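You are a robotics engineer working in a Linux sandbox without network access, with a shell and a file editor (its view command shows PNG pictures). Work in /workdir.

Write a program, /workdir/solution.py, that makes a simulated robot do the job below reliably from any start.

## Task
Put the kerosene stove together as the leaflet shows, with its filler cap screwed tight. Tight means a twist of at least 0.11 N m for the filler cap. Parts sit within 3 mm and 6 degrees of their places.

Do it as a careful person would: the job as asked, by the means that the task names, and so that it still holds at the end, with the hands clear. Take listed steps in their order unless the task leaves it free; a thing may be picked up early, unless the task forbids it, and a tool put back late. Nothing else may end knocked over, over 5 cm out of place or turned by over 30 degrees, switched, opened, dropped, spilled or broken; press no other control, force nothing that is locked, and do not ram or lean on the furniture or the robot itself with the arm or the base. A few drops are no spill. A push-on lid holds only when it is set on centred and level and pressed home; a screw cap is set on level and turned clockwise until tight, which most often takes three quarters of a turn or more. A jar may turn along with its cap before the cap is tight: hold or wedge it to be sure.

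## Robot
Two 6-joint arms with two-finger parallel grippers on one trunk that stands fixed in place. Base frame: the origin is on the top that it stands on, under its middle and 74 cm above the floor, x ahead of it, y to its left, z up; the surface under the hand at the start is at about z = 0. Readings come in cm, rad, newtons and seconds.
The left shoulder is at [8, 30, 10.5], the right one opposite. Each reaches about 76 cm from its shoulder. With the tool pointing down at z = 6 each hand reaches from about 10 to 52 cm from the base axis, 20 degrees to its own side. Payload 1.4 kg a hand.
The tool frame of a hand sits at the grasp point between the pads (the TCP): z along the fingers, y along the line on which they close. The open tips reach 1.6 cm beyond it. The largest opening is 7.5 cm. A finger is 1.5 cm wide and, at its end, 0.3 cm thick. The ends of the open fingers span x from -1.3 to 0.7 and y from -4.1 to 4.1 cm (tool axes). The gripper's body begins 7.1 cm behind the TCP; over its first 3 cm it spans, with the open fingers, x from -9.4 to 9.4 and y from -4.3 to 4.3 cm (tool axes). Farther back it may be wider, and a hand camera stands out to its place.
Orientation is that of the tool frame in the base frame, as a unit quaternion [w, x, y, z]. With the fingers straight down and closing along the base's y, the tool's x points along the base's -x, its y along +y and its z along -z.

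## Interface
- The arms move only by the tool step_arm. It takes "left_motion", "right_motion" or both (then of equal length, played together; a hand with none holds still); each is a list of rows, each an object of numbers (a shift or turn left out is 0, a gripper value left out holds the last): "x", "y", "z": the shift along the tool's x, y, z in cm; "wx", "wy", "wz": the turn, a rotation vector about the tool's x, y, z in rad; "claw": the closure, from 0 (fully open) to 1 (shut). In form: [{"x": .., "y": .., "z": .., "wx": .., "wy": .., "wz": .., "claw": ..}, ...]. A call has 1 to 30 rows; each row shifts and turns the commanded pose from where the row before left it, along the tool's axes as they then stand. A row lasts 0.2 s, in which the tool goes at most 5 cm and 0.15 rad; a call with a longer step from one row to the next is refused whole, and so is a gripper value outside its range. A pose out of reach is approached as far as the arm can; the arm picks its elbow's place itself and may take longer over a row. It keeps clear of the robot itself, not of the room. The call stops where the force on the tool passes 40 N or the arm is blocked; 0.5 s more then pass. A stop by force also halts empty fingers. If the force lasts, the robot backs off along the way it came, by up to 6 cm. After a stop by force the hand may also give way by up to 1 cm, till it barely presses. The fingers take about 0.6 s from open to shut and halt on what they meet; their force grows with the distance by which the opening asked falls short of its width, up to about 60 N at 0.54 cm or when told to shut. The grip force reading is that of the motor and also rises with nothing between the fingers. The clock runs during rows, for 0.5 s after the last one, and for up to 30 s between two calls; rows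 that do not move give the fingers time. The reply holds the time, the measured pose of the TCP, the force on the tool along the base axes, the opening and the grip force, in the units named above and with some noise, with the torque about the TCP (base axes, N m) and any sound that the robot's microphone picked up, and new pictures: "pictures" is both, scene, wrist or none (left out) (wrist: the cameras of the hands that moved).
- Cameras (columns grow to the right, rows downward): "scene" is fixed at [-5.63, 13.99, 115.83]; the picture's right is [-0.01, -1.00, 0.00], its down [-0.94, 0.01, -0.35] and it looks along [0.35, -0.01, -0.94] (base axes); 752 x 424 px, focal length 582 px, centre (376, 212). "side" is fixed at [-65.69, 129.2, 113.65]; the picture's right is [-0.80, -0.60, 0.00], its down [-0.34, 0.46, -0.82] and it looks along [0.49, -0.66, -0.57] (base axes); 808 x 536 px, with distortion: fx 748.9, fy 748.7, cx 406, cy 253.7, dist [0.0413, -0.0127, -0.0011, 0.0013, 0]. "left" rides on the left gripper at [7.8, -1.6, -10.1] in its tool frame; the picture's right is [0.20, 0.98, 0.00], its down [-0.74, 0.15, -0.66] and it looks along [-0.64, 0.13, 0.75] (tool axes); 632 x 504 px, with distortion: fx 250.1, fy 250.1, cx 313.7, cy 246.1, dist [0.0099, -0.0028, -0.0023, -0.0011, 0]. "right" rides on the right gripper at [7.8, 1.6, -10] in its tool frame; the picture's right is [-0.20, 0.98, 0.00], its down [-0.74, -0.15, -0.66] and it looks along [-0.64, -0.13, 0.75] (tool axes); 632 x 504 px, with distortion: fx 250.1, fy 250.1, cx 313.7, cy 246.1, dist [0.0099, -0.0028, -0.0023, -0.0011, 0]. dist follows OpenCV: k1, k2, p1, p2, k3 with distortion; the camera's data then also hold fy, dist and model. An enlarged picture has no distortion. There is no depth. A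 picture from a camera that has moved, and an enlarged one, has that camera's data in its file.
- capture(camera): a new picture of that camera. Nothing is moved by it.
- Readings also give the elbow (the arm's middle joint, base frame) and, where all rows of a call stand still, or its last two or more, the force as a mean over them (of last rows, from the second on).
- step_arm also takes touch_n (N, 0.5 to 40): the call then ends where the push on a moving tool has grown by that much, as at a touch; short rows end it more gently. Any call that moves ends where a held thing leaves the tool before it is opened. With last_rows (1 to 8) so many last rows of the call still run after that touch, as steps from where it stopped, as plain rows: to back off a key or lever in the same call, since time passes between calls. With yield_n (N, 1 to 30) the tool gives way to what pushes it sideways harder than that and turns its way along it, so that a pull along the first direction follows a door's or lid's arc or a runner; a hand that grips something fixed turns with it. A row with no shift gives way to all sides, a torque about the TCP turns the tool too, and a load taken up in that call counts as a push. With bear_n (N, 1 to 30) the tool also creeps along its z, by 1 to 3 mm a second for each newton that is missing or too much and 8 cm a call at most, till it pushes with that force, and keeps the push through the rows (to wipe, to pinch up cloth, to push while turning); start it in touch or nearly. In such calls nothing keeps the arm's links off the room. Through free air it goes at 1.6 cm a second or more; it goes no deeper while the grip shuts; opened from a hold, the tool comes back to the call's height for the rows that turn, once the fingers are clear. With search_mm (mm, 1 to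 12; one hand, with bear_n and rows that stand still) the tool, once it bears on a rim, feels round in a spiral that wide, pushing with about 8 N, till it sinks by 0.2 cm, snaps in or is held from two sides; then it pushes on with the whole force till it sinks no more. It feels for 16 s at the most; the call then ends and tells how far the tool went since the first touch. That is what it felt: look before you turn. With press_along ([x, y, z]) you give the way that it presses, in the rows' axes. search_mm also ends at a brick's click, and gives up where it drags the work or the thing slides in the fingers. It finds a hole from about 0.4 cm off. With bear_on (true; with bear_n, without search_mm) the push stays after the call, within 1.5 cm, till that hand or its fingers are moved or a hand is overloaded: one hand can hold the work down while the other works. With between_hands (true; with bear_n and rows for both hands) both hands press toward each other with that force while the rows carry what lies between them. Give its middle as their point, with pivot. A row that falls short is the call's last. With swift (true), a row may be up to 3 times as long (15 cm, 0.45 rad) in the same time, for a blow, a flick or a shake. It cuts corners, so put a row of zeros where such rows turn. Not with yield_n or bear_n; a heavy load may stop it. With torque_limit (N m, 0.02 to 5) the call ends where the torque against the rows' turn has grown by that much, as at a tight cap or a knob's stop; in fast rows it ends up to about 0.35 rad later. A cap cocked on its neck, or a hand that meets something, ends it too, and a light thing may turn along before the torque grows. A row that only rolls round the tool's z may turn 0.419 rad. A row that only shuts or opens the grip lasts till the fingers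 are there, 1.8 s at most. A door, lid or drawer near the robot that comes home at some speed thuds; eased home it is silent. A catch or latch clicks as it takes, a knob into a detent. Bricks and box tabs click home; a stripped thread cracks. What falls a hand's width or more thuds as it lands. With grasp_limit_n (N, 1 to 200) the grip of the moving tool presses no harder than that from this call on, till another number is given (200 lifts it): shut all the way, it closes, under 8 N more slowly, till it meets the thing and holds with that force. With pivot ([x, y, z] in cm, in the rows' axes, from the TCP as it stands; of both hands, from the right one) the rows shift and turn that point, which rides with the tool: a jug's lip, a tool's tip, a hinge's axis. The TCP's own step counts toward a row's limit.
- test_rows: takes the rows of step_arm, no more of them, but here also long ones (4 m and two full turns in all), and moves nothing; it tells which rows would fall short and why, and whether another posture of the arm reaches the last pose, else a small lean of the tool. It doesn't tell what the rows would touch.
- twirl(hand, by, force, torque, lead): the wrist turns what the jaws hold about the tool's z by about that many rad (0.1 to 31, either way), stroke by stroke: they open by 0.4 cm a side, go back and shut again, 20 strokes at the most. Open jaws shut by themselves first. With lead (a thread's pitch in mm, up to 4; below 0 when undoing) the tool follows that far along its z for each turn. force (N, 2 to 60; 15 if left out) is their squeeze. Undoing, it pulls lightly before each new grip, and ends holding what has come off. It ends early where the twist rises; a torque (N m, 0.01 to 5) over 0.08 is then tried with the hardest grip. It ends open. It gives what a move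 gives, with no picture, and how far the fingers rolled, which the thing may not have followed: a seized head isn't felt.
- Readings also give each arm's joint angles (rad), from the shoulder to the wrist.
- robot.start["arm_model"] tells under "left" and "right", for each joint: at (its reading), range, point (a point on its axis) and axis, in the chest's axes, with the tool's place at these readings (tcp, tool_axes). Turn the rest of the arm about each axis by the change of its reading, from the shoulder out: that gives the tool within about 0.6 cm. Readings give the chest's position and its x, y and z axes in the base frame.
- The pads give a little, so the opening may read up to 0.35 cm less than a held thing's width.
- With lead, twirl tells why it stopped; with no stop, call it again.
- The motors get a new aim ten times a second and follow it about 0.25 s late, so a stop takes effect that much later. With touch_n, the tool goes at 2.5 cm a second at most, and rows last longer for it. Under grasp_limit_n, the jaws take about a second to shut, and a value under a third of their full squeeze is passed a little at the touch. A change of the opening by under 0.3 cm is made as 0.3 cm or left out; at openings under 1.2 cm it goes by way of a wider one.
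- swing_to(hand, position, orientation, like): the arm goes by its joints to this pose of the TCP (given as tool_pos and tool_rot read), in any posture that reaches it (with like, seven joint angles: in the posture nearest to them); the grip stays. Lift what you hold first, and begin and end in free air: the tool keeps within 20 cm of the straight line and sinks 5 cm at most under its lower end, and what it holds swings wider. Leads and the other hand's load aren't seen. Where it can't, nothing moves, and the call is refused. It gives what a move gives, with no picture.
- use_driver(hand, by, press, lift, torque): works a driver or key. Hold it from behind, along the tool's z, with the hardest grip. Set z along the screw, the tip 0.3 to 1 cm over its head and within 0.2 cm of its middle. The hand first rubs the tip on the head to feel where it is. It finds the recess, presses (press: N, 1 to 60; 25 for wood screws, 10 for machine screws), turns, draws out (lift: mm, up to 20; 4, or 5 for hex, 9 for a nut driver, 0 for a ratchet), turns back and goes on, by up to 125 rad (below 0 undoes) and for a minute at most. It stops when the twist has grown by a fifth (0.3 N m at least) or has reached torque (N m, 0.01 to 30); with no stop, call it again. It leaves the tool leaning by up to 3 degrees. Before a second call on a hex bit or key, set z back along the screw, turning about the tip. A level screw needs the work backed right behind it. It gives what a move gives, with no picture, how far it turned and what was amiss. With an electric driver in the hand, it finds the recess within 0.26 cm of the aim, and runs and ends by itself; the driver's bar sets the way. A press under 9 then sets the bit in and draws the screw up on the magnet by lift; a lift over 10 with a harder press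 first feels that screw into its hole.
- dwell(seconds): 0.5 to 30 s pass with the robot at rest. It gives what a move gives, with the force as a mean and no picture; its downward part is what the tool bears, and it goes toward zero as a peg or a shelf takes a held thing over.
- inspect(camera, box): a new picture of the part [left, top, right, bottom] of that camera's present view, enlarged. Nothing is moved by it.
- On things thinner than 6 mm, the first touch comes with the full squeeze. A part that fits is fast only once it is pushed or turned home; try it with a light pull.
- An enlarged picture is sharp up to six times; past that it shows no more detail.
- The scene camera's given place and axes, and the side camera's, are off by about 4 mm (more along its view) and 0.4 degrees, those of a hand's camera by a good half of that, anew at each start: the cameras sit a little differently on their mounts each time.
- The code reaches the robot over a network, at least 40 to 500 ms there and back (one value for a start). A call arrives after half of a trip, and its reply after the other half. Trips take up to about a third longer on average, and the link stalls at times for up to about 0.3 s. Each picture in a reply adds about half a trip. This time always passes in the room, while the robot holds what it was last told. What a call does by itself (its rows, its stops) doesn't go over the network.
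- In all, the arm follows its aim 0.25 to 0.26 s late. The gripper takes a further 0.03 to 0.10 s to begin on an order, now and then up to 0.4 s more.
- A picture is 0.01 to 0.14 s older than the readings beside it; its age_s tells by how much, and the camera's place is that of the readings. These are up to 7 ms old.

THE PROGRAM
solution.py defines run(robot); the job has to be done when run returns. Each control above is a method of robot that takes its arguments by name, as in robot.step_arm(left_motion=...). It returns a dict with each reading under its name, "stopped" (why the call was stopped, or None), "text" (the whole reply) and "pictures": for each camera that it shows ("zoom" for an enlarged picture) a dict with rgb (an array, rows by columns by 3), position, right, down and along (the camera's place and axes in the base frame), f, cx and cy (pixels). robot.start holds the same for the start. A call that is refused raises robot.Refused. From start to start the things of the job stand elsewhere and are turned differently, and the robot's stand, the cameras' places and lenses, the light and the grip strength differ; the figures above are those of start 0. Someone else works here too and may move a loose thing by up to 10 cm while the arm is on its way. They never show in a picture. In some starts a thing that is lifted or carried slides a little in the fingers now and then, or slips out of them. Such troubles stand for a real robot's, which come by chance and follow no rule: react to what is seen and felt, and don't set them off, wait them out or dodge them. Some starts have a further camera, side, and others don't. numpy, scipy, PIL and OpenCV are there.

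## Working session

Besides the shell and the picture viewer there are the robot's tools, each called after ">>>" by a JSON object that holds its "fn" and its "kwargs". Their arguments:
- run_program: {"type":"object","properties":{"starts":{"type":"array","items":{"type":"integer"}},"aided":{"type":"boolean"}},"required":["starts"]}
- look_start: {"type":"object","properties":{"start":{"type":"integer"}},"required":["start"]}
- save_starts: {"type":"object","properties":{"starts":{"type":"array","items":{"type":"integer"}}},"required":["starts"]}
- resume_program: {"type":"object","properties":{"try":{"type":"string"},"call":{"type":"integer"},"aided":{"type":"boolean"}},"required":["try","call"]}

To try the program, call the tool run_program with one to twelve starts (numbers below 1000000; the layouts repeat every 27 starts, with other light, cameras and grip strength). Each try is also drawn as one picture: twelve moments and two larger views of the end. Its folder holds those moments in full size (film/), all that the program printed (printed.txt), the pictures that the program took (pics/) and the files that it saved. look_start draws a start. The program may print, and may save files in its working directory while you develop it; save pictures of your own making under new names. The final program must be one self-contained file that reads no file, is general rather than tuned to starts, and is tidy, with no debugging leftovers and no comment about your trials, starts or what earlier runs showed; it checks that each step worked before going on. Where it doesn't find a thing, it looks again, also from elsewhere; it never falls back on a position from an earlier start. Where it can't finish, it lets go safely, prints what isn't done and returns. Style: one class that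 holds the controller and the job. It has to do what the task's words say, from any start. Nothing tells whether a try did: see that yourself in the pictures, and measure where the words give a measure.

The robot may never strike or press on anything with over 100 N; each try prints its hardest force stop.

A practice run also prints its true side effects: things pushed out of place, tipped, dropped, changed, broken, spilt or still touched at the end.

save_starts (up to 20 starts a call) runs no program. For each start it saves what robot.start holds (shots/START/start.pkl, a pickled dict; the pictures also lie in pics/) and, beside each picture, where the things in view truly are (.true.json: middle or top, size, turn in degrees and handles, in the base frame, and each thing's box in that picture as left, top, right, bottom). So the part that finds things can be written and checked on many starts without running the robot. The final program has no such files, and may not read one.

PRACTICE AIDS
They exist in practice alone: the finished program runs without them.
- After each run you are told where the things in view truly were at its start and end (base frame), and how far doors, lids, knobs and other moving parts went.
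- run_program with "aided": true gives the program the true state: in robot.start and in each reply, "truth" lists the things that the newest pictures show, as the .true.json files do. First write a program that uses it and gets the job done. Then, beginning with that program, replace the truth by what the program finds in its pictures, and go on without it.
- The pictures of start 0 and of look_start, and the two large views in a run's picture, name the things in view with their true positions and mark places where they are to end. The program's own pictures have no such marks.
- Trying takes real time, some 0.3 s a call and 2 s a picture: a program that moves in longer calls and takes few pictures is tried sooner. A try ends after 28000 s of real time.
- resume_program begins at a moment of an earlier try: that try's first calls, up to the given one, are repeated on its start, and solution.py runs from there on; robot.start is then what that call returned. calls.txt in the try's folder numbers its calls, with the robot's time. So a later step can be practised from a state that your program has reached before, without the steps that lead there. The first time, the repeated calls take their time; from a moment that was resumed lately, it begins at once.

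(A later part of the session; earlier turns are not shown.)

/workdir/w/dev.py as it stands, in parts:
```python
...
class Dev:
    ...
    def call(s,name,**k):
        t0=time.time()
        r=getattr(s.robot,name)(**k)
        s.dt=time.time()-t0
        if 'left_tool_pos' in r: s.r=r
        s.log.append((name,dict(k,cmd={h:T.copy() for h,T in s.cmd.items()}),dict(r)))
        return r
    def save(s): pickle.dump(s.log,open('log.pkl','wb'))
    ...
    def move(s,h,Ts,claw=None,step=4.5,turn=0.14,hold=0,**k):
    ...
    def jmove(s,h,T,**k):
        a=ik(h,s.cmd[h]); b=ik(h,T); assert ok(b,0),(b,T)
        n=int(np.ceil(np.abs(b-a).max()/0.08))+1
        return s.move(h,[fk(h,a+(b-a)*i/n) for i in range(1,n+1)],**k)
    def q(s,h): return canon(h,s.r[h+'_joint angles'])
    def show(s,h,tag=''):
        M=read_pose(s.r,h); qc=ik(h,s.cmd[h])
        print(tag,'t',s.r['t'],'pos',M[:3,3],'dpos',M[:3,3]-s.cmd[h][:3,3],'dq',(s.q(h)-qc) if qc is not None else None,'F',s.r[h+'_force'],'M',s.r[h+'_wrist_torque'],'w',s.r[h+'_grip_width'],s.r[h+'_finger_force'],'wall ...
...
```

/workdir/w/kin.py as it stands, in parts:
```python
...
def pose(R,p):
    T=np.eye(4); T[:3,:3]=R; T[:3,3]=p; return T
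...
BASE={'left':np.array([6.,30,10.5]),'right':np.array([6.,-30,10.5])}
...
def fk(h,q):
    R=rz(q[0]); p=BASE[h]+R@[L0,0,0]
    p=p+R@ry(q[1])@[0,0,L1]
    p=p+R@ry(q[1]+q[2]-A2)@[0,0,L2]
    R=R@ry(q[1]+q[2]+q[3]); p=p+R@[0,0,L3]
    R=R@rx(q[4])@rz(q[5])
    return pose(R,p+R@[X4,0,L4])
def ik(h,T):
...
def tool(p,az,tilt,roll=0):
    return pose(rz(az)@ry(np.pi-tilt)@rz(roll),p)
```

View /workdir/w/m0.png

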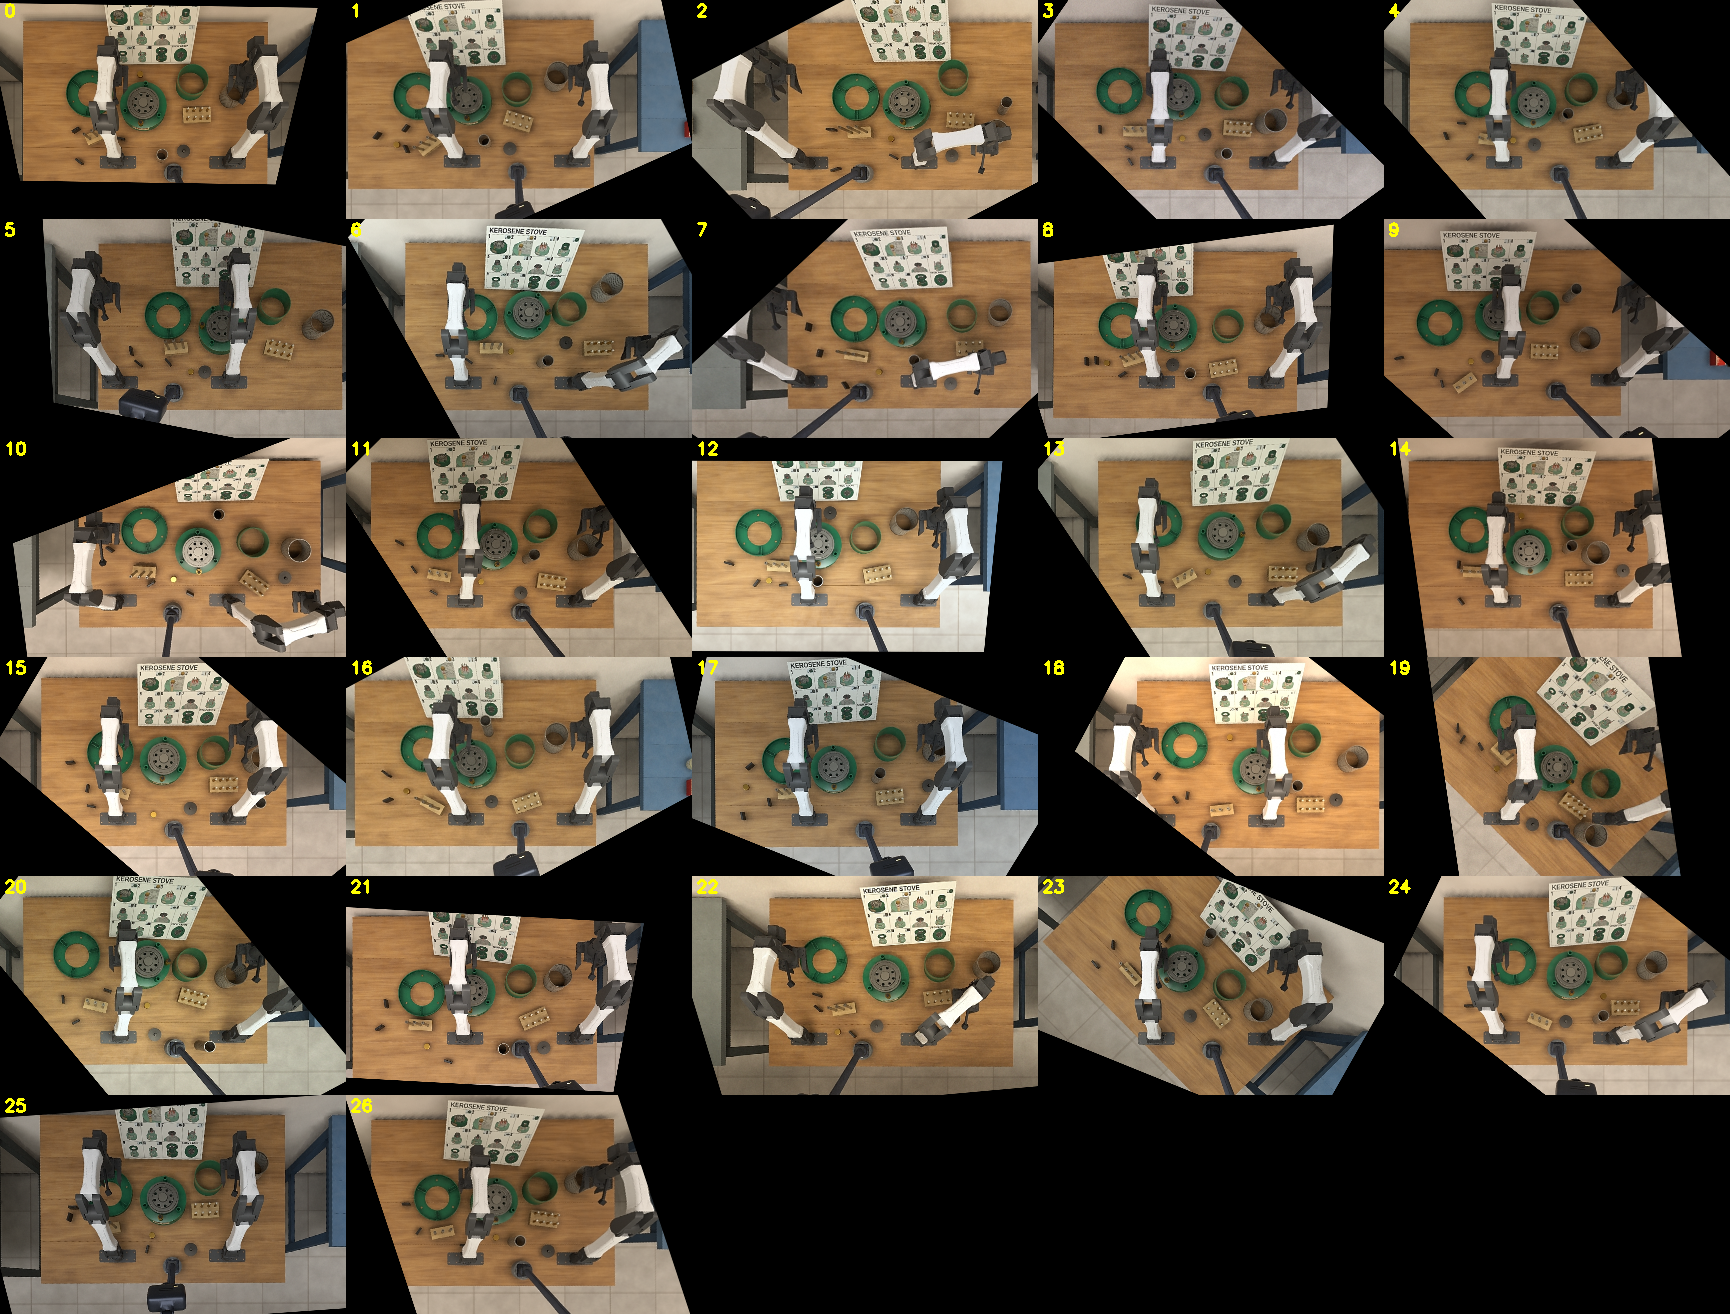

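```bash
cd /workdir; cat > solution.py <<'E'
import sys; sys.path.insert(0,'/workdir/w')
from dev import *
def both(d,Q):
    rows={}
    A={h:ik(h,d.cmd[h]) for h in BASE}
    n=1
    while True:
        P={h:[fk(h,A[h]+(Q[h]-A[h])*i/n) for i in range(1,n+1)] for h in BASE}
        rows={h:d.rows(h,P[h],step=4.9,turn=.148) for h in BASE}
        if all(len(r)==n for r in rows.values()): break
        n+=1
    for i in range(0,n,30): r=d.call('step_arm',**{h+'_motion':rows[h][i:i+30] for h in BASE})
    for h in BASE: d.cmd[h]=P[h][-1]
    if r['stopped']: print(r['stopped'])
def run(robot):
    t0=time.time()
    d=Dev(robot)
    both(d,{h:d.q(h)+[0,-.45,-.1,0,0,0] for h in BASE})
    for h in BASE: d.call('capture',camera=h); d.call('inspect',camera=h,box=[158,140,474,392])
    both(d,{h:np.array([0,-1.1,1.0,-.3,0,0]) for h in BASE})
    p=d.call('capture',camera='scene')['pictures']['scene']
    for i in range(3):
        for j in range(3):
            x=i*248; y=j*140
            d.call('inspect',camera='scene',box=[x,y,x+256,y+144])
    d.save(); print('wall',round(time.time()-t0),d.r['t'])
E
cp solution.py w/s_survey.py; (for i in $(seq 1 24); do sleep 5; top -bn1 | sed -n '3,4p;8,11p'; done > /tmp/top.txt 2>&1 &)
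```

```text
(no output)
```

>>> {"fn": "run_program", "kwargs": {"starts": [0,2,6,10,12,19,20,21,23]}}

```text
start 0: the program ran to its end; ended at 13 s after 16 calls; force stops 0; side effects: none; picture: runs/008_start0/film.png
truly, at the start (base frame, cm): stove tank middle [35.1, 16.1, 5.2], turned -97.0 degrees; wick tube middle [28.8, -7.3, 4.0], turned -88.0 degrees; wick tube middle [28.9, -10.9, 4.0], turned -88.0 degrees; wick tube middle [29.1, -14.5, 4.0], turned -88.0 degrees; wick tube middle [29.2, -18.1, 4.0], turned -88.0 degrees; wick tube middle [33.2, -7.1, 4.0], turned -88.0 degrees; wick tube middle [33.3, -10.7, 4.0], turned -88.0 degrees; wick tube middle [33.4, -14.3, 4.0], turned -88.0 degrees; wick tube middle [33.6, -17.9, 4.0], turned -88.0 degrees; draught drum middle [47.6, -9.3, 3.9], turned -84.0 degrees; wide burner sleeve middle [41.6, -31.3, 4.9], turned 95.0 degrees; narrow burner sleeve middle [8.7, 6.6, 5.7], turned 82.0 degrees; flame spreader middle [11.9, -5.7, 1.5], turned 69.0 degrees; stove leg middle [18.1, 44.5, 8.3], turned -66.0 degrees; stove leg middle [19.7, 40.8, 8.3], turned -66.0 degrees; stove leg middle [21.4, 37.2, 8.3], turned -66.0 degrees
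truly, at the end (base frame, cm): stove tank middle [35.1, 16.1, 5.2], turned -97.0 degrees; wick tube middle [28.8, -7.3, 4.0], turned -88.0 degrees; wick tube middle [28.9, -10.9, 4.0], turned -88.0 degrees; wick tube middle [29.1, -14.5, 4.0], turned -88.0 degrees; wick tube middle [29.2, -18.1, 4.0], turned -88.0 degrees; wick tube middle [33.2, -7.1, 4.0], turned -88.0 degrees; wick tube middle [33.3, -10.7, 4.0], turned -88.0 degrees; wick tube middle [33.4, -14.3, 4.0], turned -88.0 degrees; wick tube middle [33.6, -17.9, 4.0], turned -88.0 degrees; draught drum middle [47.6, -9.3, 3.9], turned -84.0 degrees; wide burner sleeve middle [41.6, -31.3, 4.9], turned 95.0 degrees; narrow burner sleeve middle [8.7, 6.6, 5.7], turned 82.0 degrees; flame spreader middle [11.9, -5.7, 1.5], turned 69.0 degrees; stove leg middle [18.1, 44.5, 8.3], turned -66.0 degrees; stove leg middle [19.7, 40.8, 8.3], turned -66.0 degrees; stove leg middle [21.4, 37.2, 8.3], turned -66.0 degrees
wall 24 7.7

start 2: the program ran to its end; ended at 13 s after 16 calls; force stops 0; side effects: none; picture: runs/008_start2/film.png
truly, at the start (base frame, cm): stove tank middle [36.0, -24.4, 5.2], turned -95.0 degrees; wick tube middle [26.5, -47.2, 4.0], turned -94.0 degrees; wick tube middle [26.2, -50.8, 4.0], turned -94.0 degrees; wick tube middle [26.0, -54.4, 4.0], turned -94.0 degrees; wick tube middle [25.8, -57.9, 4.0], turned -94.0 degrees; wick tube middle [30.8, -47.4, 4.0], turned -94.0 degrees; wick tube middle [30.6, -51.0, 4.0], turned -94.0 degrees; wick tube middle [30.4, -54.6, 4.0], turned -94.0 degrees; wick tube middle [30.2, -58.2, 4.0], turned -94.0 degrees; draught drum middle [50.2, -49.1, 3.9], turned 173.0 degrees; wide burner sleeve middle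 [20.8, -70.9, 4.9], turned 159.0 degrees; narrow burner sleeve middle [34.7, -75.7, 5.7], turned -46.0 degrees; flame spreader middle [9.5, -48.0, 1.5], turned -44.0 degrees; stove leg middle [21.7, 5.4, 8.3], turned -87.0 degrees; stove leg middle [21.9, 1.4, 8.3], turned -87.0 degrees; stove leg middle [22.1, -2.6, 8.3], turned -87.0 degrees
truly, at the end (base frame, cm): stove tank middle [36.0, -24.4, 5.2], turned -95.0 degrees; wick tube middle [26.5, -47.2, 4.0], turned -94.0 degrees; wick tube middle [26.2, -50.8, 4.0], turned -94.0 degrees; wick tube middle [26.0, -54.4, 4.0], turned -94.0 degrees; wick tube middle [25.8, -57.9, 4.0], turned -94.0 degrees; wick tube middle [30.8, -47.4, 4.0], turned -94.0 degrees; wick tube middle [30.6, -51.0, 4.0], turned -94.0 degrees; wick tube middle [30.4, -54.6, 4.0], turned -94.0 degrees; wick tube middle [30.2, -58.2, 4.0], turned -94.0 degrees; draught drum middle [50.2, -49.1, 3.9], turned 173.0 degrees; wide burner sleeve middle [20.8, -70.9, 4.9], turned 159.0 degrees; narrow burner sleeve middle [34.7, -75.7, 5.7], turned -46.0 degrees; flame spreader middle [9.5, -48.0, 1.5], turned -44.0 degrees; stove leg middle [21.7, 5.4, 8.3], turned -87.0 degrees; stove leg middle [21.9, 1.4, 8.3], turned -87.0 degrees; stove leg middle [22.1, -2.6, 8.3], turned -87.0 degrees
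wall 22 9.6

start 6: the program ran to its end; ended at 11 s after 16 calls; force stops 0; side effects: none; picture: runs/008_start6/film.png
truly, at the start (base frame, cm): stove tank middle [41.8, -4.0, 5.2], turned 2.0 degrees; wick tube middle [22.5, -37.3, 4.0], turned -88.0 degrees; wick tube middle [22.6, -40.9, 4.0], turned -88.0 degrees; wick tube middle [22.8, -44.5, 4.0], turned -88.0 degrees; wick tube middle [22.9, -48.1, 4.0], turned -88.0 degrees; wick tube middle [26.9, -37.1, 4.0], turned -88.0 degrees; wick tube middle [27.0, -40.7, 4.0], turned -88.0 degrees; wick tube middle [27.2, -44.3, 4.0], turned -88.0 degrees; wick tube middle [27.3, -47.9, 4.0], turned -88.0 degrees; draught drum middle [45.0, -26.3, 3.9], turned -87.0 degrees; wide burner sleeve middle [56.0, -45.9, 4.9], turned -90.0 degrees; narrow burner sleeve middle [17.0, -12.9, 5.7], turned -157.0 degrees; flame spreader middle [27.9, -25.9, 1.5], turned -22.0 degrees; stove leg middle [24.5, 18.9, 8.3], turned -90.0 degrees; stove leg middle [24.5, 14.9, 8.3], turned -90.0 degrees; stove leg middle [24.5, 10.9, 8.3], turned -90.0 degrees
truly, at the end (base frame, cm): stove tank middle [41.8, -4.0, 5.2], turned 2.0 degrees; wick tube middle [22.5, -37.3, 4.0], turned -88.0 degrees; wick tube middle [22.6, -40.9, 4.0], turned -88.0 degrees; wick tube middle [22.8, -44.5, 4.0], turned -88.0 degrees; wick tube middle [22.9, -48.1, 4.0], turned -88.0 degrees; wick tube middle [26.9, -37.1, 4.0], turned -88.0 degrees; wick tube middle [27.0, -40.7, 4.0], turned -88.0 degrees; wick tube middle [27.2, -44.3, 4.0], turned -88.0 degrees; wick tube middle [27.3, -47.9, 4.0], turned -88.0 degrees; draught drum middle [45.0, -26.3, 3.9], turned -87.0 degrees; wide burner sleeve middle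 [56.0, -45.9, 4.9], turned -90.0 degrees; narrow burner sleeve middle [17.0, -12.9, 5.7], turned -157.0 degrees; flame spreader middle [27.9, -25.9, 1.5], turned -22.0 degrees; stove leg middle [24.5, 18.9, 8.3], turned -90.0 degrees; stove leg middle [24.5, 14.9, 8.3], turned -90.0 degrees; stove leg middle [24.5, 10.9, 8.3], turned -90.0 degrees
wall 20 8.3

start 10: the program ran to its end; ended at 13 s after 16 calls; force stops 0; side effects: none; picture: runs/008_start10/film.png
truly, at the start (base frame, cm): stove tank middle [34.1, -14.0, 5.2], turned -88.0 degrees; wick tube middle [17.2, -38.8, 4.0], turned -126.0 degrees; wick tube middle [15.1, -41.7, 4.0], turned -126.0 degrees; wick tube middle [13.0, -44.6, 4.0], turned -126.0 degrees; wick tube middle [10.9, -47.5, 4.0], turned -126.0 degrees; wick tube middle [20.8, -41.4, 4.0], turned -126.0 degrees; wick tube middle [18.7, -44.3, 4.0], turned -126.0 degrees; wick tube middle [16.5, -47.2, 4.0], turned -126.0 degrees; wick tube middle [14.4, -50.1, 4.0], turned -126.0 degrees; draught drum middle [38.5, -43.0, 3.9], turned 152.0 degrees; wide burner sleeve middle [34.5, -65.6, 4.9], turned -11.0 degrees; narrow burner sleeve middle [53.0, -24.4, 5.7], turned -123.0 degrees; flame spreader middle [18.5, -61.6, 1.5], turned -152.0 degrees; stove leg middle [22.8, 19.2, 8.3], turned -94.0 degrees; stove leg middle [22.5, 15.2, 8.3], turned -94.0 degrees; stove leg middle [22.3, 11.2, 8.3], turned -94.0 degrees
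truly, at the end (base frame, cm): stove tank middle [34.1, -14.0, 5.2], turned -88.0 degrees; wick tube middle [17.2, -38.8, 4.0], turned -126.0 degrees; wick tube middle [15.1, -41.7, 4.0], turned -126.0 degrees; wick tube middle [13.0, -44.6, 4.0], turned -126.0 degrees; wick tube middle [10.9, -47.5, 4.0], turned -126.0 degrees; wick tube middle [20.8, -41.4, 4.0], turned -126.0 degrees; wick tube middle [18.7, -44.3, 4.0], turned -126.0 degrees; wick tube middle [16.5, -47.2, 4.0], turned -126.0 degrees; wick tube middle [14.4, -50.1, 4.0], turned -126.0 degrees; draught drum middle [38.5, -43.0, 3.9], turned 152.0 degrees; wide burner sleeve middle [34.5, -65.6, 4.9], turned -11.0 degrees; narrow burner sleeve middle [53.0, -24.4, 5.7], turned -123.0 degrees; flame spreader middle [18.5, -61.6, 1.5], turned -152.0 degrees; stove leg middle [22.8, 19.2, 8.3], turned -94.0 degrees; stove leg middle [22.5, 15.2, 8.3], turned -94.0 degrees; stove leg middle [22.3, 11.2, 8.3], turned -94.0 degrees
wall 22 9.6

start 12: the program ran to its end; ended at 12 s after 16 calls; force stops 0; side effects: none; picture: runs/008_start12/film.png
truly, at the start (base frame, cm): stove tank middle [35.0, 25.0, 5.2], turned -90.0 degrees; wick tube middle [16.9, -1.9, 4.0], turned -79.0 degrees; wick tube middle [17.6, -5.5, 4.0], turned -79.0 degrees; wick tube middle [18.2, -9.0, 4.0], turned -79.0 degrees; wick tube middle [18.9, -12.5, 4.0], turned -79.0 degrees; wick tube middle [21.2, -1.1, 4.0], turned -79.0 degrees; wick tube middle [21.9, -4.7, 4.0], turned -79.0 degrees; wick tube middle [22.5, -8.2, 4.0], turned -79.0 degrees; wick tube middle [23.2, -11.7, 4.0], turned -79.0 degrees; draught drum middle [39.2, 0.4, 3.9], turned -102.0 degrees; wide burner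 sleeve middle [47.6, -19.7, 4.9], turned 127.0 degrees; narrow burner sleeve middle [16.0, 25.3, 5.7], turned 121.0 degrees; flame spreader middle [53.5, 18.9, 1.5], turned -67.0 degrees; stove leg middle [24.4, 50.4, 8.3], turned -93.0 degrees; stove leg middle [24.2, 46.4, 8.3], turned -93.0 degrees; stove leg middle [24.0, 42.4, 8.3], turned -93.0 degrees
truly, at the end (base frame, cm): stove tank middle [35.0, 25.0, 5.2], turned -90.0 degrees; wick tube middle [16.9, -1.9, 4.0], turned -79.0 degrees; wick tube middle [17.6, -5.5, 4.0], turned -79.0 degrees; wick tube middle [18.2, -9.0, 4.0], turned -79.0 degrees; wick tube middle [18.9, -12.5, 4.0], turned -79.0 degrees; wick tube middle [21.2, -1.1, 4.0], turned -79.0 degrees; wick tube middle [21.9, -4.7, 4.0], turned -79.0 degrees; wick tube middle [22.5, -8.2, 4.0], turned -79.0 degrees; wick tube middle [23.2, -11.7, 4.0], turned -79.0 degrees; draught drum middle [39.2, 0.4, 3.9], turned -102.0 degrees; wide burner sleeve middle [47.6, -19.7, 4.9], turned 127.0 degrees; narrow burner sleeve middle [16.0, 25.3, 5.7], turned 121.0 degrees; flame spreader middle [53.5, 18.9, 1.5], turned -67.0 degrees; stove leg middle [24.4, 50.4, 8.3], turned -93.0 degrees; stove leg middle [24.2, 46.4, 8.3], turned -93.0 degrees; stove leg middle [24.0, 42.4, 8.3], turned -93.0 degrees
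wall 21 9.2

start 19: the program ran to its end; ended at 11 s after 16 calls; force stops 0; side effects: none; picture: runs/008_start19/film.png
truly, at the start (base frame, cm): stove tank middle [33.1, 3.9, 5.2], turned -46.0 degrees; wick tube middle [14.6, -3.0, 4.0], turned -127.0 degrees; wick tube middle [12.5, -5.9, 4.0], turned -127.0 degrees; wick tube middle [10.4, -8.8, 4.0], turned -127.0 degrees; wick tube middle [8.2, -11.7, 4.0], turned -127.0 degrees; wick tube middle [18.2, -5.6, 4.0], turned -127.0 degrees; wick tube middle [16.0, -8.5, 4.0], turned -127.0 degrees; wick tube middle [13.9, -11.4, 4.0], turned -127.0 degrees; wick tube middle [11.8, -14.3, 4.0], turned -127.0 degrees; draught drum middle [24.9, -21.8, 3.9], turned 53.0 degrees; wide burner sleeve middle [-1.4, -15.6, 4.9], turned 139.0 degrees; narrow burner sleeve middle [16.1, 25.4, 5.7], turned 88.0 degrees; flame spreader middle [2.9, 13.3, 1.5], turned 107.0 degrees; stove leg middle [43.9, 33.4, 8.3], turned -134.0 degrees; stove leg middle [41.1, 30.5, 8.3], turned -135.0 degrees; stove leg middle [38.2, 27.7, 8.3], turned -135.0 degrees
truly, at the end (base frame, cm): stove tank middle [33.1, 3.9, 5.2], turned -46.0 degrees; wick tube middle [14.6, -3.0, 4.0], turned -127.0 degrees; wick tube middle [12.5, -5.9, 4.0], turned -127.0 degrees; wick tube middle [10.4, -8.8, 4.0], turned -127.0 degrees; wick tube middle [8.2, -11.7, 4.0], turned -127.0 degrees; wick tube middle [18.2, -5.6, 4.0], turned -127.0 degrees; wick tube middle [16.0, -8.5, 4.0], turned -127.0 degrees; wick tube middle [13.9, -11.4, 4.0], turned -127.0 degrees; wick tube middle [11.8, -14.3, 4.0], turned -127.0 degrees; draught drum middle [24.9, -21.8, 3.9], turned 53.0 degrees; wide burner sleeve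 middle [-1.4, -15.6, 4.9], turned 139.0 degrees; narrow burner sleeve middle [16.1, 25.4, 5.7], turned 88.0 degrees; flame spreader middle [2.9, 13.3, 1.5], turned 107.0 degrees; stove leg middle [43.8, 33.4, 8.3], turned -134.0 degrees; stove leg middle [41.1, 30.5, 8.3], turned -135.0 degrees; stove leg middle [38.2, 27.7, 8.3], turned -135.0 degrees
wall 23 8.8

start 20: the program ran to its end; ended at 12 s after 16 calls; force stops 0; side effects: none; picture: runs/008_start20/film.png
truly, at the start (base frame, cm): stove tank middle [44.6, 15.6, 5.2], turned -1.0 degrees; wick tube middle [26.2, -4.3, 4.0], turned -106.0 degrees; wick tube middle [25.2, -7.7, 4.0], turned -106.0 degrees; wick tube middle [24.2, -11.2, 4.0], turned -106.0 degrees; wick tube middle [23.2, -14.6, 4.0], turned -106.0 degrees; wick tube middle [30.5, -5.5, 4.0], turned -106.0 degrees; wick tube middle [29.4, -9.0, 4.0], turned -106.0 degrees; wick tube middle [28.4, -12.4, 4.0], turned -106.0 degrees; wick tube middle [27.4, -15.9, 4.0], turned -106.0 degrees; draught drum middle [44.0, -7.2, 3.9], turned -80.0 degrees; wide burner sleeve middle [38.4, -28.7, 4.9], turned -153.0 degrees; narrow burner sleeve middle [1.4, -14.3, 5.7], turned -46.0 degrees; flame spreader middle [7.3, 10.3, 1.5], turned -9.0 degrees; stove leg middle [24.2, 46.3, 8.3], turned -104.0 degrees; stove leg middle [23.2, 42.4, 8.3], turned -104.0 degrees; stove leg middle [22.2, 38.5, 8.3], turned -104.0 degrees
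truly, at the end (base frame, cm): stove tank middle [44.6, 15.6, 5.2], turned -1.0 degrees; wick tube middle [26.2, -4.3, 4.0], turned -106.0 degrees; wick tube middle [25.2, -7.7, 4.0], turned -106.0 degrees; wick tube middle [24.2, -11.2, 4.0], turned -106.0 degrees; wick tube middle [23.2, -14.6, 4.0], turned -106.0 degrees; wick tube middle [30.5, -5.5, 4.0], turned -106.0 degrees; wick tube middle [29.4, -9.0, 4.0], turned -106.0 degrees; wick tube middle [28.4, -12.4, 4.0], turned -106.0 degrees; wick tube middle [27.4, -15.9, 4.0], turned -106.0 degrees; draught drum middle [44.0, -7.2, 3.9], turned -80.0 degrees; wide burner sleeve middle [38.4, -28.7, 4.9], turned -153.0 degrees; narrow burner sleeve middle [1.4, -14.3, 5.7], turned -46.0 degrees; flame spreader middle [7.3, 10.3, 1.5], turned -9.0 degrees; stove leg middle [24.2, 46.3, 8.3], turned -104.0 degrees; stove leg middle [23.2, 42.4, 8.3], turned -104.0 degrees; stove leg middle [22.2, 38.5, 8.3], turned -104.0 degrees
wall 23 7.3

start 21: the program ran to its end; ended at 8 s after 16 calls; force stops 0; side effects: none; picture: runs/008_start21/film.png
truly, at the start (base frame, cm): stove tank middle [29.9, 25.9, 5.2], turned -97.0 degrees; wick tube middle [12.3, -3.2, 4.0], turned -67.0 degrees; wick tube middle [13.7, -6.5, 4.0], turned -67.0 degrees; wick tube middle [15.1, -9.8, 4.0], turned -67.0 degrees; wick tube middle [16.5, -13.2, 4.0], turned -67.0 degrees; wick tube middle [16.4, -1.5, 4.0], turned -67.0 degrees; wick tube middle [17.8, -4.8, 4.0], turned -67.0 degrees; wick tube middle [19.1, -8.1, 4.0], turned -67.0 degrees; wick tube middle [20.5, -11.5, 4.0], turned -67.0 degrees; draught drum middle [35.7, 0.6, 3.9], turned -86.0 degrees; wide burner sleeve middle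 [37.0, -18.6, 4.9], turned -123.0 degrees; narrow burner sleeve middle [0.1, 10.1, 5.7], turned -2.0 degrees; flame spreader middle [0.7, -12.7, 1.5], turned -170.0 degrees; stove leg middle [13.2, 57.7, 8.3], turned -94.0 degrees; stove leg middle [13.0, 53.7, 8.3], turned -94.0 degrees; stove leg middle [12.7, 49.7, 8.3], turned -94.0 degrees
truly, at the end (base frame, cm): stove tank middle [29.9, 25.9, 5.2], turned -97.0 degrees; wick tube middle [12.3, -3.2, 4.0], turned -67.0 degrees; wick tube middle [13.7, -6.5, 4.0], turned -67.0 degrees; wick tube middle [15.1, -9.8, 4.0], turned -67.0 degrees; wick tube middle [16.5, -13.2, 4.0], turned -67.0 degrees; wick tube middle [16.4, -1.5, 4.0], turned -67.0 degrees; wick tube middle [17.8, -4.8, 4.0], turned -67.0 degrees; wick tube middle [19.1, -8.1, 4.0], turned -67.0 degrees; wick tube middle [20.5, -11.5, 4.0], turned -67.0 degrees; draught drum middle [35.7, 0.6, 3.9], turned -86.0 degrees; wide burner sleeve middle [37.0, -18.6, 4.9], turned -123.0 degrees; narrow burner sleeve middle [0.1, 10.1, 5.7], turned -2.0 degrees; flame spreader middle [0.7, -12.7, 1.5], turned -170.0 degrees; stove leg middle [13.2, 57.7, 8.3], turned -94.0 degrees; stove leg middle [13.0, 53.7, 8.3], turned -94.0 degrees; stove leg middle [12.7, 49.7, 8.3], turned -94.0 degrees
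wall 17 7.7

start 23: the program ran to its end; ended at 9 s after 16 calls; force stops 0; side effects: none; picture: runs/008_start23/film.png
truly, at the start (base frame, cm): stove tank middle [43.3, 16.7, 5.2], turned -138.0 degrees; wick tube middle [22.4, 2.6, 4.0], turned -140.0 degrees; wick tube middle [19.6, 0.3, 4.0], turned -140.0 degrees; wick tube middle [16.8, -2.0, 4.0], turned -140.0 degrees; wick tube middle [14.1, -4.3, 4.0], turned -140.0 degrees; wick tube middle [25.2, -0.8, 4.0], turned -140.0 degrees; wick tube middle [22.4, -3.1, 4.0], turned -140.0 degrees; wick tube middle [19.7, -5.4, 4.0], turned -140.0 degrees; wick tube middle [16.9, -7.7, 4.0], turned -140.0 degrees; draught drum middle [34.5, -8.4, 3.9], turned -132.0 degrees; wide burner sleeve middle [21.5, -23.4, 4.9], turned 71.0 degrees; narrow burner sleeve middle [59.1, 2.4, 5.7], turned -118.0 degrees; flame spreader middle [18.3, 11.7, 1.5], turned 58.0 degrees; stove leg middle [43.5, 46.3, 8.3], turned -138.0 degrees; stove leg middle [40.5, 43.6, 8.3], turned -138.0 degrees; stove leg middle [37.5, 41.0, 8.3], turned -138.0 degrees
truly, at the end (base frame, cm): stove tank middle [43.3, 16.7, 5.2], turned -138.0 degrees; wick tube middle [22.4, 2.6, 4.0], turned -140.0 degrees; wick tube middle [19.6, 0.3, 4.0], turned -140.0 degrees; wick tube middle [16.8, -2.0, 4.0], turned -140.0 degrees; wick tube middle [14.1, -4.3, 4.0], turned -140.0 degrees; wick tube middle [25.2, -0.8, 4.0], turned -140.0 degrees; wick tube middle [22.4, -3.1, 4.0], turned -140.0 degrees; wick tube middle [19.7, -5.4, 4.0], turned -140.0 degrees; wick tube middle [16.9, -7.7, 4.0], turned -140.0 degrees; draught drum middle [34.5, -8.4, 3.9], turned -132.0 degrees; wide burner sleeve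 middle [21.5, -23.4, 4.9], turned 71.0 degrees; narrow burner sleeve middle [59.1, 2.4, 5.7], turned -118.0 degrees; flame spreader middle [18.3, 11.7, 1.5], turned 58.0 degrees; stove leg middle [43.5, 46.3, 8.3], turned -138.0 degrees; stove leg middle [40.5, 43.6, 8.3], turned -138.0 degrees; stove leg middle [37.5, 41.0, 8.3], turned -138.0 degrees
wall 22 7.9
```

```bash
cd /workdir; head -60 /tmp/top.txt | cut -c1-110; du -sh runs; df -h . | tail -1
```

```text
%Cpu(s):  0.0 us,  0.0 sy,  0.0 ni, 97.6 id,  0.0 wa,  0.0 hi,  0.0 si,  2.4 st 
MiB Mem :   3987.2 total,   3471.8 free,    321.6 used,    412.8 buff/cache     
  442 root      20   0   22640  16972   5536 S   5.0   0.4   0:26.45 python3.13
    1 root      10 -10   65408  13180  10020 S   0.0   0.3   0:39.05 process_a+
    2 root      20   0       0      0      0 S   0.0   0.0   0:00.00 kthreadd
    3 root      20   0       0      0      0 S   0.0   0.0   0:00.00 pool_work+
%Cpu(s):  0.0 us,  2.4 sy,  0.0 ni, 97.6 id,  0.0 wa,  0.0 hi,  0.0 si,  0.0 st 
MiB Mem :   3987.2 total,   3521.0 free,    319.1 used,    366.1 buff/cache     
    1 root      10 -10   65408  13180  10020 S   0.0   0.3   0:39.05 process_a+
    2 root      20   0       0      0      0 S   0.0   0.0   0:00.00 kthreadd
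    3 root      20   0       0      0      0 S   0.0   0.0   0:00.00 pool_work+
    4 root       0 -20       0      0      0 I   0.0   0.0   0:00.00 kworker/R+
%Cpu(s):  0.0 us,  0.0 sy,  0.0 ni, 97.6 id,  0.0 wa,  0.0 hi,  0.0 si,  2.4 st 
MiB Mem :   3987.2 total,   3541.0 free,    312.6 used,    352.5 buff/cache     
    1 root      10 -10   64892  12868  10020 S   0.0   0.3   0:39.06 process_a+
    2 root      20   0       0      0      0 S   0.0   0.0   0:00.00 kthreadd
    3 root      20   0       0      0      0 S   0.0   0.0   0:00.00 pool_work+
    4 root       0 -20       0      0      0 I   0.0   0.0   0:00.00 kworker/R+
%Cpu(s):  2.3 us,  2.3 sy,  0.0 ni, 88.6 id,  0.0 wa,  0.0 hi,  0.0 si,  6.8 st 
MiB Mem :   3987.2 total,   3537.3 free,    316.2 used,    352.5 buff/cache     
    1 root      10 -10   64892  12868  10020 S   0.0   0.3   0:39.07 process_a+
    2 root      20   0       0      0      0 S   0.0   0.0   0:00.00 kthreadd
    3 root      20   0       0      0      0 S   0.0   0.0   0:00.00 pool_work+
    4 root       0 -20       0      0      0 I   0.0   0.0   0:00.00 kworker/R+
%Cpu(s):  0.0 us,  0.0 sy,  0.0 ni,100.0 id,  0.0 wa,  0.0 hi,  0.0 si,  0.0 st 
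MiB Mem :   3987.2 total,   3537.3 free,    316.3 used,    352.5 buff/cache     
    1 root      10 -10   64892  12868  10020 S   0.0   0.3   0:39.08 process_a+
    2 root      20   0       0      0      0 S   0.0   0.0   0:00.00 kthreadd
    3 root      20   0       0      0      0 S   0.0   0.0   0:00.00 pool_work+
    4 root       0 -20       0      0      0 I   0.0   0.0   0:00.00 kworker/R+
%Cpu(s):  0.0 us,  0.0 sy,  0.0 ni, 97.6 id,  0.0 wa,  0.0 hi,  0.0 si,  2.4 st 
MiB Mem :   3987.2 total,   3537.3 free,    316.3 used,    352.5 buff/cache     
    1 root      10 -10   64892  12868  10020 S   0.0   0.3   0:39.09 process_a+
    2 root      20   0       0      0      0 S   0.0   0.0   0:00.00 kthreadd
    3 root      20   0       0      0      0 S   0.0   0.0   0:00.00 pool_work+
    4 root       0 -20       0      0      0 I   0.0   0.0   0:00.00 kworker/R+
%Cpu(s):  2.3 us,  2.3 sy,  0.0 ni, 90.7 id,  0.0 wa,  0.0 hi,  0.0 si,  4.7 st 
MiB Mem :   3987.2 total,   3537.1 free,    316.5 used,    352.5 buff/cache     
  442 root      20   0   22640  16972   5536 S   5.0   0.4   0:26.65 python3.13
    1 root      10 -10   64876  12856  10020 S   0.0   0.3   0:39.10 process_a+
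    2 root      20   0       0      0      0 S   0.0   0.0   0:00.00 kthreadd
    3 root      20   0       0      0      0 S   0.0   0.0   0:00.00 pool_work+
%Cpu(s):  0.0 us,  6.8 sy,  0.0 ni, 56.8 id,  2.3 wa,  0.0 hi,  0.0 si, 34.1 st 
MiB Mem :   3987.2 total,   3537.6 free,    318.0 used,    350.4 buff/cache     
    1 root      10 -10   65392  13168  10020 S   9.9   0.3   0:39.12 process_a+
 2332 root      20   0       0      0      0 I   4.9   0.0   0:00.05 kworker/0+
    2 root      20   0       0      0      0 S   0.0   0.0   0:00.00 kthreadd
    3 root      20   0       0      0      0 S   0.0   0.0   0:00.00 pool_work+
%Cpu(s):  0.0 us,  2.4 sy,  0.0 ni, 97.6 id,  0.0 wa,  0.0 hi,  0.0 si,  0.0 st 
MiB Mem :   3987.2 total,   3494.1 free,    368.6 used,    343.4 buff/cache     
    1 root      10 -10   66544  14164  10020 S   0.0   0.3   0:39.15 process_a+
    2 root      20   0       0      0      0 S   0.0   0.0   0:00.00 kthreadd
    3 root      20   0       0      0      0 S   0.0   0.0   0:00.00 pool_work+
    4 root       0 -20       0      0      0 I   0.0   0.0   0:00.00 kworker/R+
%Cpu(s):  2.3 us,  4.7 sy,  0.0 ni, 81.4 id,  0.0 wa,  0.0 hi,  0.0 si, 11.6 st 
MiB Mem :   3987.2 total,   3329.9 free,    526.6 used,    349.7 buff/cache     
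  442 root      20   0   22640  16972   5536 S   4.9   0.4   0:26.75 python3.13
 1077 root      20   0       0      0      0 I   4.9   0.0   0:00.91 kworker/1+
 2387 agent     20   0  256588  78980  33928 S   4.9   1.9   0:00.56 python3.13
 2405 agent     20   0   19568  15828   8728 S   4.9   0.4   0:00.07 python3.13
483M	runs
/dev/vda        252G  2.2G   80G   3% /
```

```bash
cd /workdir
cat > solution.py <<'E'
import sys; sys.path.insert(0,'/workdir/w')
from dev import *
def run(robot):
    d=Dev(robot); h='right'; rng=np.random.default_rng(0)
    T=tool([30,-50,20],-.7,.35,.3); d.jmove(h,fk(h,d.q(h)+[0,-.45,-.1,0,0,0])); d.jmove(h,T,claw=1)
    q0=ik(h,T); q=q0.copy()
    def go(qs,tag,**k):
        d.move(h,[fk(h,q) for q in qs],**k); d.log[-1][1]['tag']=tag
    for i in range(45):
        q=q0+(q-q0)*.7+rng.normal(size=6)*rng.choice([.004,.01,.02]); go([q],'rand')
    for i in range(3): go([q],'hold')
    up=lambda z:ik(h,pose(np.eye(3),[0,0,z])@T)
    for i in range(5):
        go([up(2)+[.02,0,0,0,.03,.03],up(1),up(0)],'desc')
    for i in range(5):
        go([up(2)+[.02,0,0,0,.03,.03]]+[up(z)+np.array([.02,0,0,0,.03,.03])*z/2 for z in (1.5,1,.7,.4,.2,0)],'slow')
    for i in range(5):
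        s=np.array([.006,.012,.012,.012,.008,.008])*rng.choice([-1,1],6)
        go([q0+s*k for k in (2.5,-2,1.6,-1.3,1.1,-.9,0)],'dither')
    for z in [-15,-16,-17,-17.5,-18,-18.5,-19,-19.5,-20,-21,-22,-20,-19,-18,-17,-15]:
        go([up(z)],'press',hold=2); d.show(h,z) if z in (-17,-19,-22) else 0
    d.move(h,pose(np.eye(3),[0,0,-22])@T,step=.5,touch_n=4); d.log[-1][1]['tag']='touch'; print(d.r['text'])
    d.move(h,pose(np.eye(3),[0,0,-17])@T); d.log[-1][1]['tag']='after'; d.show(h)
    d.save()
E
```

```text
(no output)
```

>>> {"fn": "run_program", "kwargs": {"starts": [12,21]}}

```text
start 12: the program ran to its end; ended at 100 s after 83 calls; force stops 0; side effects: none; picture: runs/009_start12/film.png
truly, at the start (base frame, cm): stove tank middle [35.0, 25.0, 5.2], turned -90.0 degrees; wick tube middle [16.9, -1.9, 4.0], turned -79.0 degrees; wick tube middle [17.6, -5.5, 4.0], turned -79.0 degrees; wick tube middle [18.2, -9.0, 4.0], turned -79.0 degrees; wick tube middle [18.9, -12.5, 4.0], turned -79.0 degrees; wick tube middle [21.2, -1.1, 4.0], turned -79.0 degrees; wick tube middle [21.9, -4.7, 4.0], turned -79.0 degrees; wick tube middle [22.5, -8.2, 4.0], turned -79.0 degrees; wick tube middle [23.2, -11.7, 4.0], turned -79.0 degrees; draught drum middle [39.2, 0.4, 3.9], turned -102.0 degrees; wide burner sleeve middle [47.6, -19.7, 4.9], turned 127.0 degrees; narrow burner sleeve middle [16.0, 25.3, 5.7], turned 121.0 degrees; flame spreader middle [53.5, 18.9, 1.5], turned -67.0 degrees; stove leg middle [24.4, 50.4, 8.3], turned -93.0 degrees; stove leg middle [24.2, 46.4, 8.3], turned -93.0 degrees; stove leg middle [24.0, 42.4, 8.3], turned -93.0 degrees
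truly, at the end (base frame, cm): stove tank middle [35.0, 25.0, 5.2], turned -90.0 degrees; wick tube middle [16.9, -1.9, 4.0], turned -79.0 degrees; wick tube middle [17.6, -5.5, 4.0], turned -79.0 degrees; wick tube middle [18.2, -9.0, 4.0], turned -79.0 degrees; wick tube middle [18.9, -12.5, 4.0], turned -79.0 degrees; wick tube middle [21.2, -1.1, 4.0], turned -79.0 degrees; wick tube middle [21.9, -4.7, 4.0], turned -79.0 degrees; wick tube middle [22.5, -8.2, 4.0], turned -79.0 degrees; wick tube middle [23.2, -11.7, 4.0], turned -79.0 degrees; draught drum middle [39.2, 0.4, 3.9], turned -102.0 degrees; wide burner sleeve middle [47.6, -19.7, 4.9], turned 127.0 degrees; narrow burner sleeve middle [16.0, 25.3, 5.7], turned 121.0 degrees; flame spreader middle [53.5, 18.9, 1.5], turned -67.0 degrees; stove leg middle [24.4, 50.4, 8.3], turned -93.0 degrees; stove leg middle [24.2, 46.4, 8.3], turned -93.0 degrees; stove leg middle [24.0, 42.4, 8.3], turned -93.0 degrees
-17 t 79.0 pos [ 30.08 -50.07   3.55] dpos [ 0.08 -0.07  0.55] dq [-0.001 -0.01  -0.01   0.014 -0.005 -0.002] F [-1.0, -1.1, 1.7] M [0.04, -0.03, 0.0] w 0.0 45.8 wall 1.1
-19 t 84.1 pos [ 30.1  -50.06   1.4 ] dpos [ 0.1  -0.06  0.4 ] dq [-0.001 -0.007 -0.008  0.012 -0.005 -0.002] F [-1.5, -0.8, 1.0] M [0.02, 0.0, 0.02] w 0.0 45.6 wall 1.1
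-22 t 89.2 pos [ 30.14 -50.08  -1.46] dpos [ 0.14 -0.08  0.54] dq [-0.001 -0.012 -0.011  0.017 -0.005 -0.002] F [-0.3, -0.8, 2.2] M [0.06, 0.03, 0.05] w 0.0 45.7 wall 1.2
-19 t 91.8 pos [ 29.74 -49.74   0.57] dpos [-0.26  0.26 -0.43] dq [-0.001  0.007  0.009 -0.002 -0.005 -0.002] F [-0.9, 0.2, -1.4] M [-0.03, -0.03, 0.05] w 0.0 45.8 wall 1.0
-17 t 94.3 pos [ 29.82 -49.79   2.51] dpos [-0.18  0.21 -0.49] dq [ 0.001  0.007  0.012 -0.007 -0.005  0.   ] F [-1.1, -1.0, -1.5] M [-0.03, -0.04, 0.04] w 0.0 45.7 wall 1.2
t: 99.3
left_tool_pos: [39.64, 29.51, 12.68]
left_tool_rot: [-0.004, 0.0, 1.0, -0.004]
left_force: [-0.7, 0.6, 0.6]
left_wrist_torque: [0.02, 0.02, 0.0]
left_grip_width: 7.5
left_finger_force: 0.0
left_joint angles: [0.01, 0.435, 0.0, 1.288, 1.428, 1.564, 0.009]
left_elbow: [19.1, 29.91, 34.49]
right_tool_pos: [30.15, -50.14, -1.5]
right_tool_rot: [0.175, 0.471, 0.864, -0.034]
right_force: [-0.7, -0.3, 1.3]
right_wrist_torque: [0.05, 0.02, 0.01]
right_grip_width: 0.0
right_finger_force: 45.8
right_joint angles: [-0.74, 0.155, 0.0, 2.25, 0.379, 1.553, 0.262]
right_elbow: [10.5, -34.09, 36.59]
right joints allow a turn about the tool's z of: [1.745, -2.443]
chest position: [0.0, -0.0, 10.51]
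chest axes: [[1.0, 0.0, 0.0], [0.0, 1.0, 0.0], [0.0, 0.0, 1.0]]
 t 100.4 pos [ 29.86 -49.87   2.51] dpos [-0.14  0.13 -0.49] dq [-0.001  0.011  0.009 -0.009 -0.005  0.   ] F [-0.4, 0.3, -2.2] M [-0.03, -0.09, 0.01] w 0.0 46.2 wall 1.0

start 21: the program ran to its end; ended at 90 s after 83 calls; force stops 0; side effects: none; picture: runs/009_start21/film.png
truly, at the start (base frame, cm): stove tank middle [29.9, 25.9, 5.2], turned -97.0 degrees; wick tube middle [12.3, -3.2, 4.0], turned -67.0 degrees; wick tube middle [13.7, -6.5, 4.0], turned -67.0 degrees; wick tube middle [15.1, -9.8, 4.0], turned -67.0 degrees; wick tube middle [16.5, -13.2, 4.0], turned -67.0 degrees; wick tube middle [16.4, -1.5, 4.0], turned -67.0 degrees; wick tube middle [17.8, -4.8, 4.0], turned -67.0 degrees; wick tube middle [19.1, -8.1, 4.0], turned -67.0 degrees; wick tube middle [20.5, -11.5, 4.0], turned -67.0 degrees; draught drum middle [35.7, 0.6, 3.9], turned -86.0 degrees; wide burner sleeve middle [37.0, -18.6, 4.9], turned -123.0 degrees; narrow burner sleeve middle [0.1, 10.1, 5.7], turned -2.0 degrees; flame spreader middle [0.7, -12.7, 1.5], turned -170.0 degrees; stove leg middle [13.2, 57.7, 8.3], turned -94.0 degrees; stove leg middle [13.0, 53.7, 8.3], turned -94.0 degrees; stove leg middle [12.7, 49.7, 8.3], turned -94.0 degrees
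truly, at the end (base frame, cm): stove tank middle [29.9, 25.9, 5.2], turned -97.0 degrees; wick tube middle [12.3, -3.2, 4.0], turned -67.0 degrees; wick tube middle [13.7, -6.5, 4.0], turned -67.0 degrees; wick tube middle [15.1, -9.8, 4.0], turned -67.0 degrees; wick tube middle [16.5, -13.2, 4.0], turned -67.0 degrees; wick tube middle [16.4, -1.5, 4.0], turned -67.0 degrees; wick tube middle [17.8, -4.8, 4.0], turned -67.0 degrees; wick tube middle [19.1, -8.1, 4.0], turned -67.0 degrees; wick tube middle [20.5, -11.5, 4.0], turned -67.0 degrees; draught drum middle [35.7, 0.6, 3.9], turned -86.0 degrees; wide burner sleeve middle [37.0, -18.6, 4.9], turned -123.0 degrees; narrow burner sleeve middle [0.1, 10.1, 5.7], turned -2.0 degrees; flame spreader middle [0.7, -12.7, 1.5], turned -170.0 degrees; stove leg middle [13.2, 57.7, 8.3], turned -94.0 degrees; stove leg middle [13.0, 53.7, 8.3], turned -94.0 degrees; stove leg middle [12.7, 49.7, 8.3], turned -94.0 degrees
-17 t 70.4 pos [ 30.04 -50.1    3.49] dpos [ 0.04 -0.1   0.49] dq [-0.003 -0.012 -0.005  0.007 -0.005 -0.006] F [1.1, 0.7, 2.0] M [0.03, 0.07, 0.01] w 0.0 40.3 wall 0.9
-19 t 75.0 pos [ 30.06 -50.17   1.54] dpos [ 0.06 -0.17  0.54] dq [-0.005 -0.014 -0.006  0.008 -0.005 -0.006] F [0.7, -0.4, 0.8] M [0.0, 0.01, 0.0] w 0.0 40.1 wall 0.9
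-22 t 79.5 pos [ 30.12 -50.09  -1.53] dpos [ 0.12 -0.09  0.47] dq [-0.001 -0.014 -0.002  0.005 -0.005 -0.004] F [0.0, 0.1, 1.5] M [0.07, 0.06, 0.04] w 0.0 41.1 wall 0.9
-19 t 81.8 pos [ 29.79 -49.73   0.59] dpos [-0.21  0.27 -0.41] dq [ 0.001  0.002  0.015 -0.009 -0.005 -0.002] F [0.7, -1.0, -2.9] M [-0.05, -0.07, 0.02] w 0.0 40.3 wall 0.8
-17 t 84.2 pos [ 29.89 -49.86   2.55] dpos [-0.11  0.14 -0.45] dq [ 0.001  0.007  0.012 -0.012 -0.005 -0.002] F [-0.5, 0.8, -2.0] M [-0.04, -0.05, 0.01] w 0.0 40.5 wall 1.2
t: 88.8
left_tool_pos: [39.59, 29.52, 12.12]
left_tool_rot: [-0.005, 0.0, 1.0, -0.004]
left_force: [-0.1, 0.6, -0.6]
left_wrist_torque: [0.03, -0.02, -0.02]
left_grip_width: 7.5
left_finger_force: 0.1
left_joint angles: [0.01, 0.433, 0.0, 1.314, 1.407, 1.564, 0.009]
left_elbow: [19.09, 29.91, 34.51]
right_tool_pos: [30.21, -50.21, -1.52]
right_tool_rot: [0.178, 0.47, 0.864, -0.035]
right_force: [0.1, 0.2, 2.7]
right_wrist_torque: [0.08, 0.05, 0.02]
right_grip_width: 0.0
right_finger_force: 40.4
right_joint angles: [-0.742, 0.154, 0.0, 2.255, 0.368, 1.553, 0.26]
right_elbow: [10.49, -34.11, 36.6]
right joints allow a turn about the tool's z of: [1.745, -2.443]
chest position: [0.02, 0.01, 10.5]
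chest axes: [[1.0, 0.0, 0.0], [0.0, 1.0, 0.0], [0.0, 0.0, 1.0]]
 t 89.8 pos [ 29.92 -49.93   2.57] dpos [-0.08  0.07 -0.43] dq [-0.001  0.007  0.012 -0.014 -0.005 -0.002] F [-0.7, 0.5, -3.0] M [-0.06, -0.03, 0.01] w 0.0 40.5 wall 1.0
```

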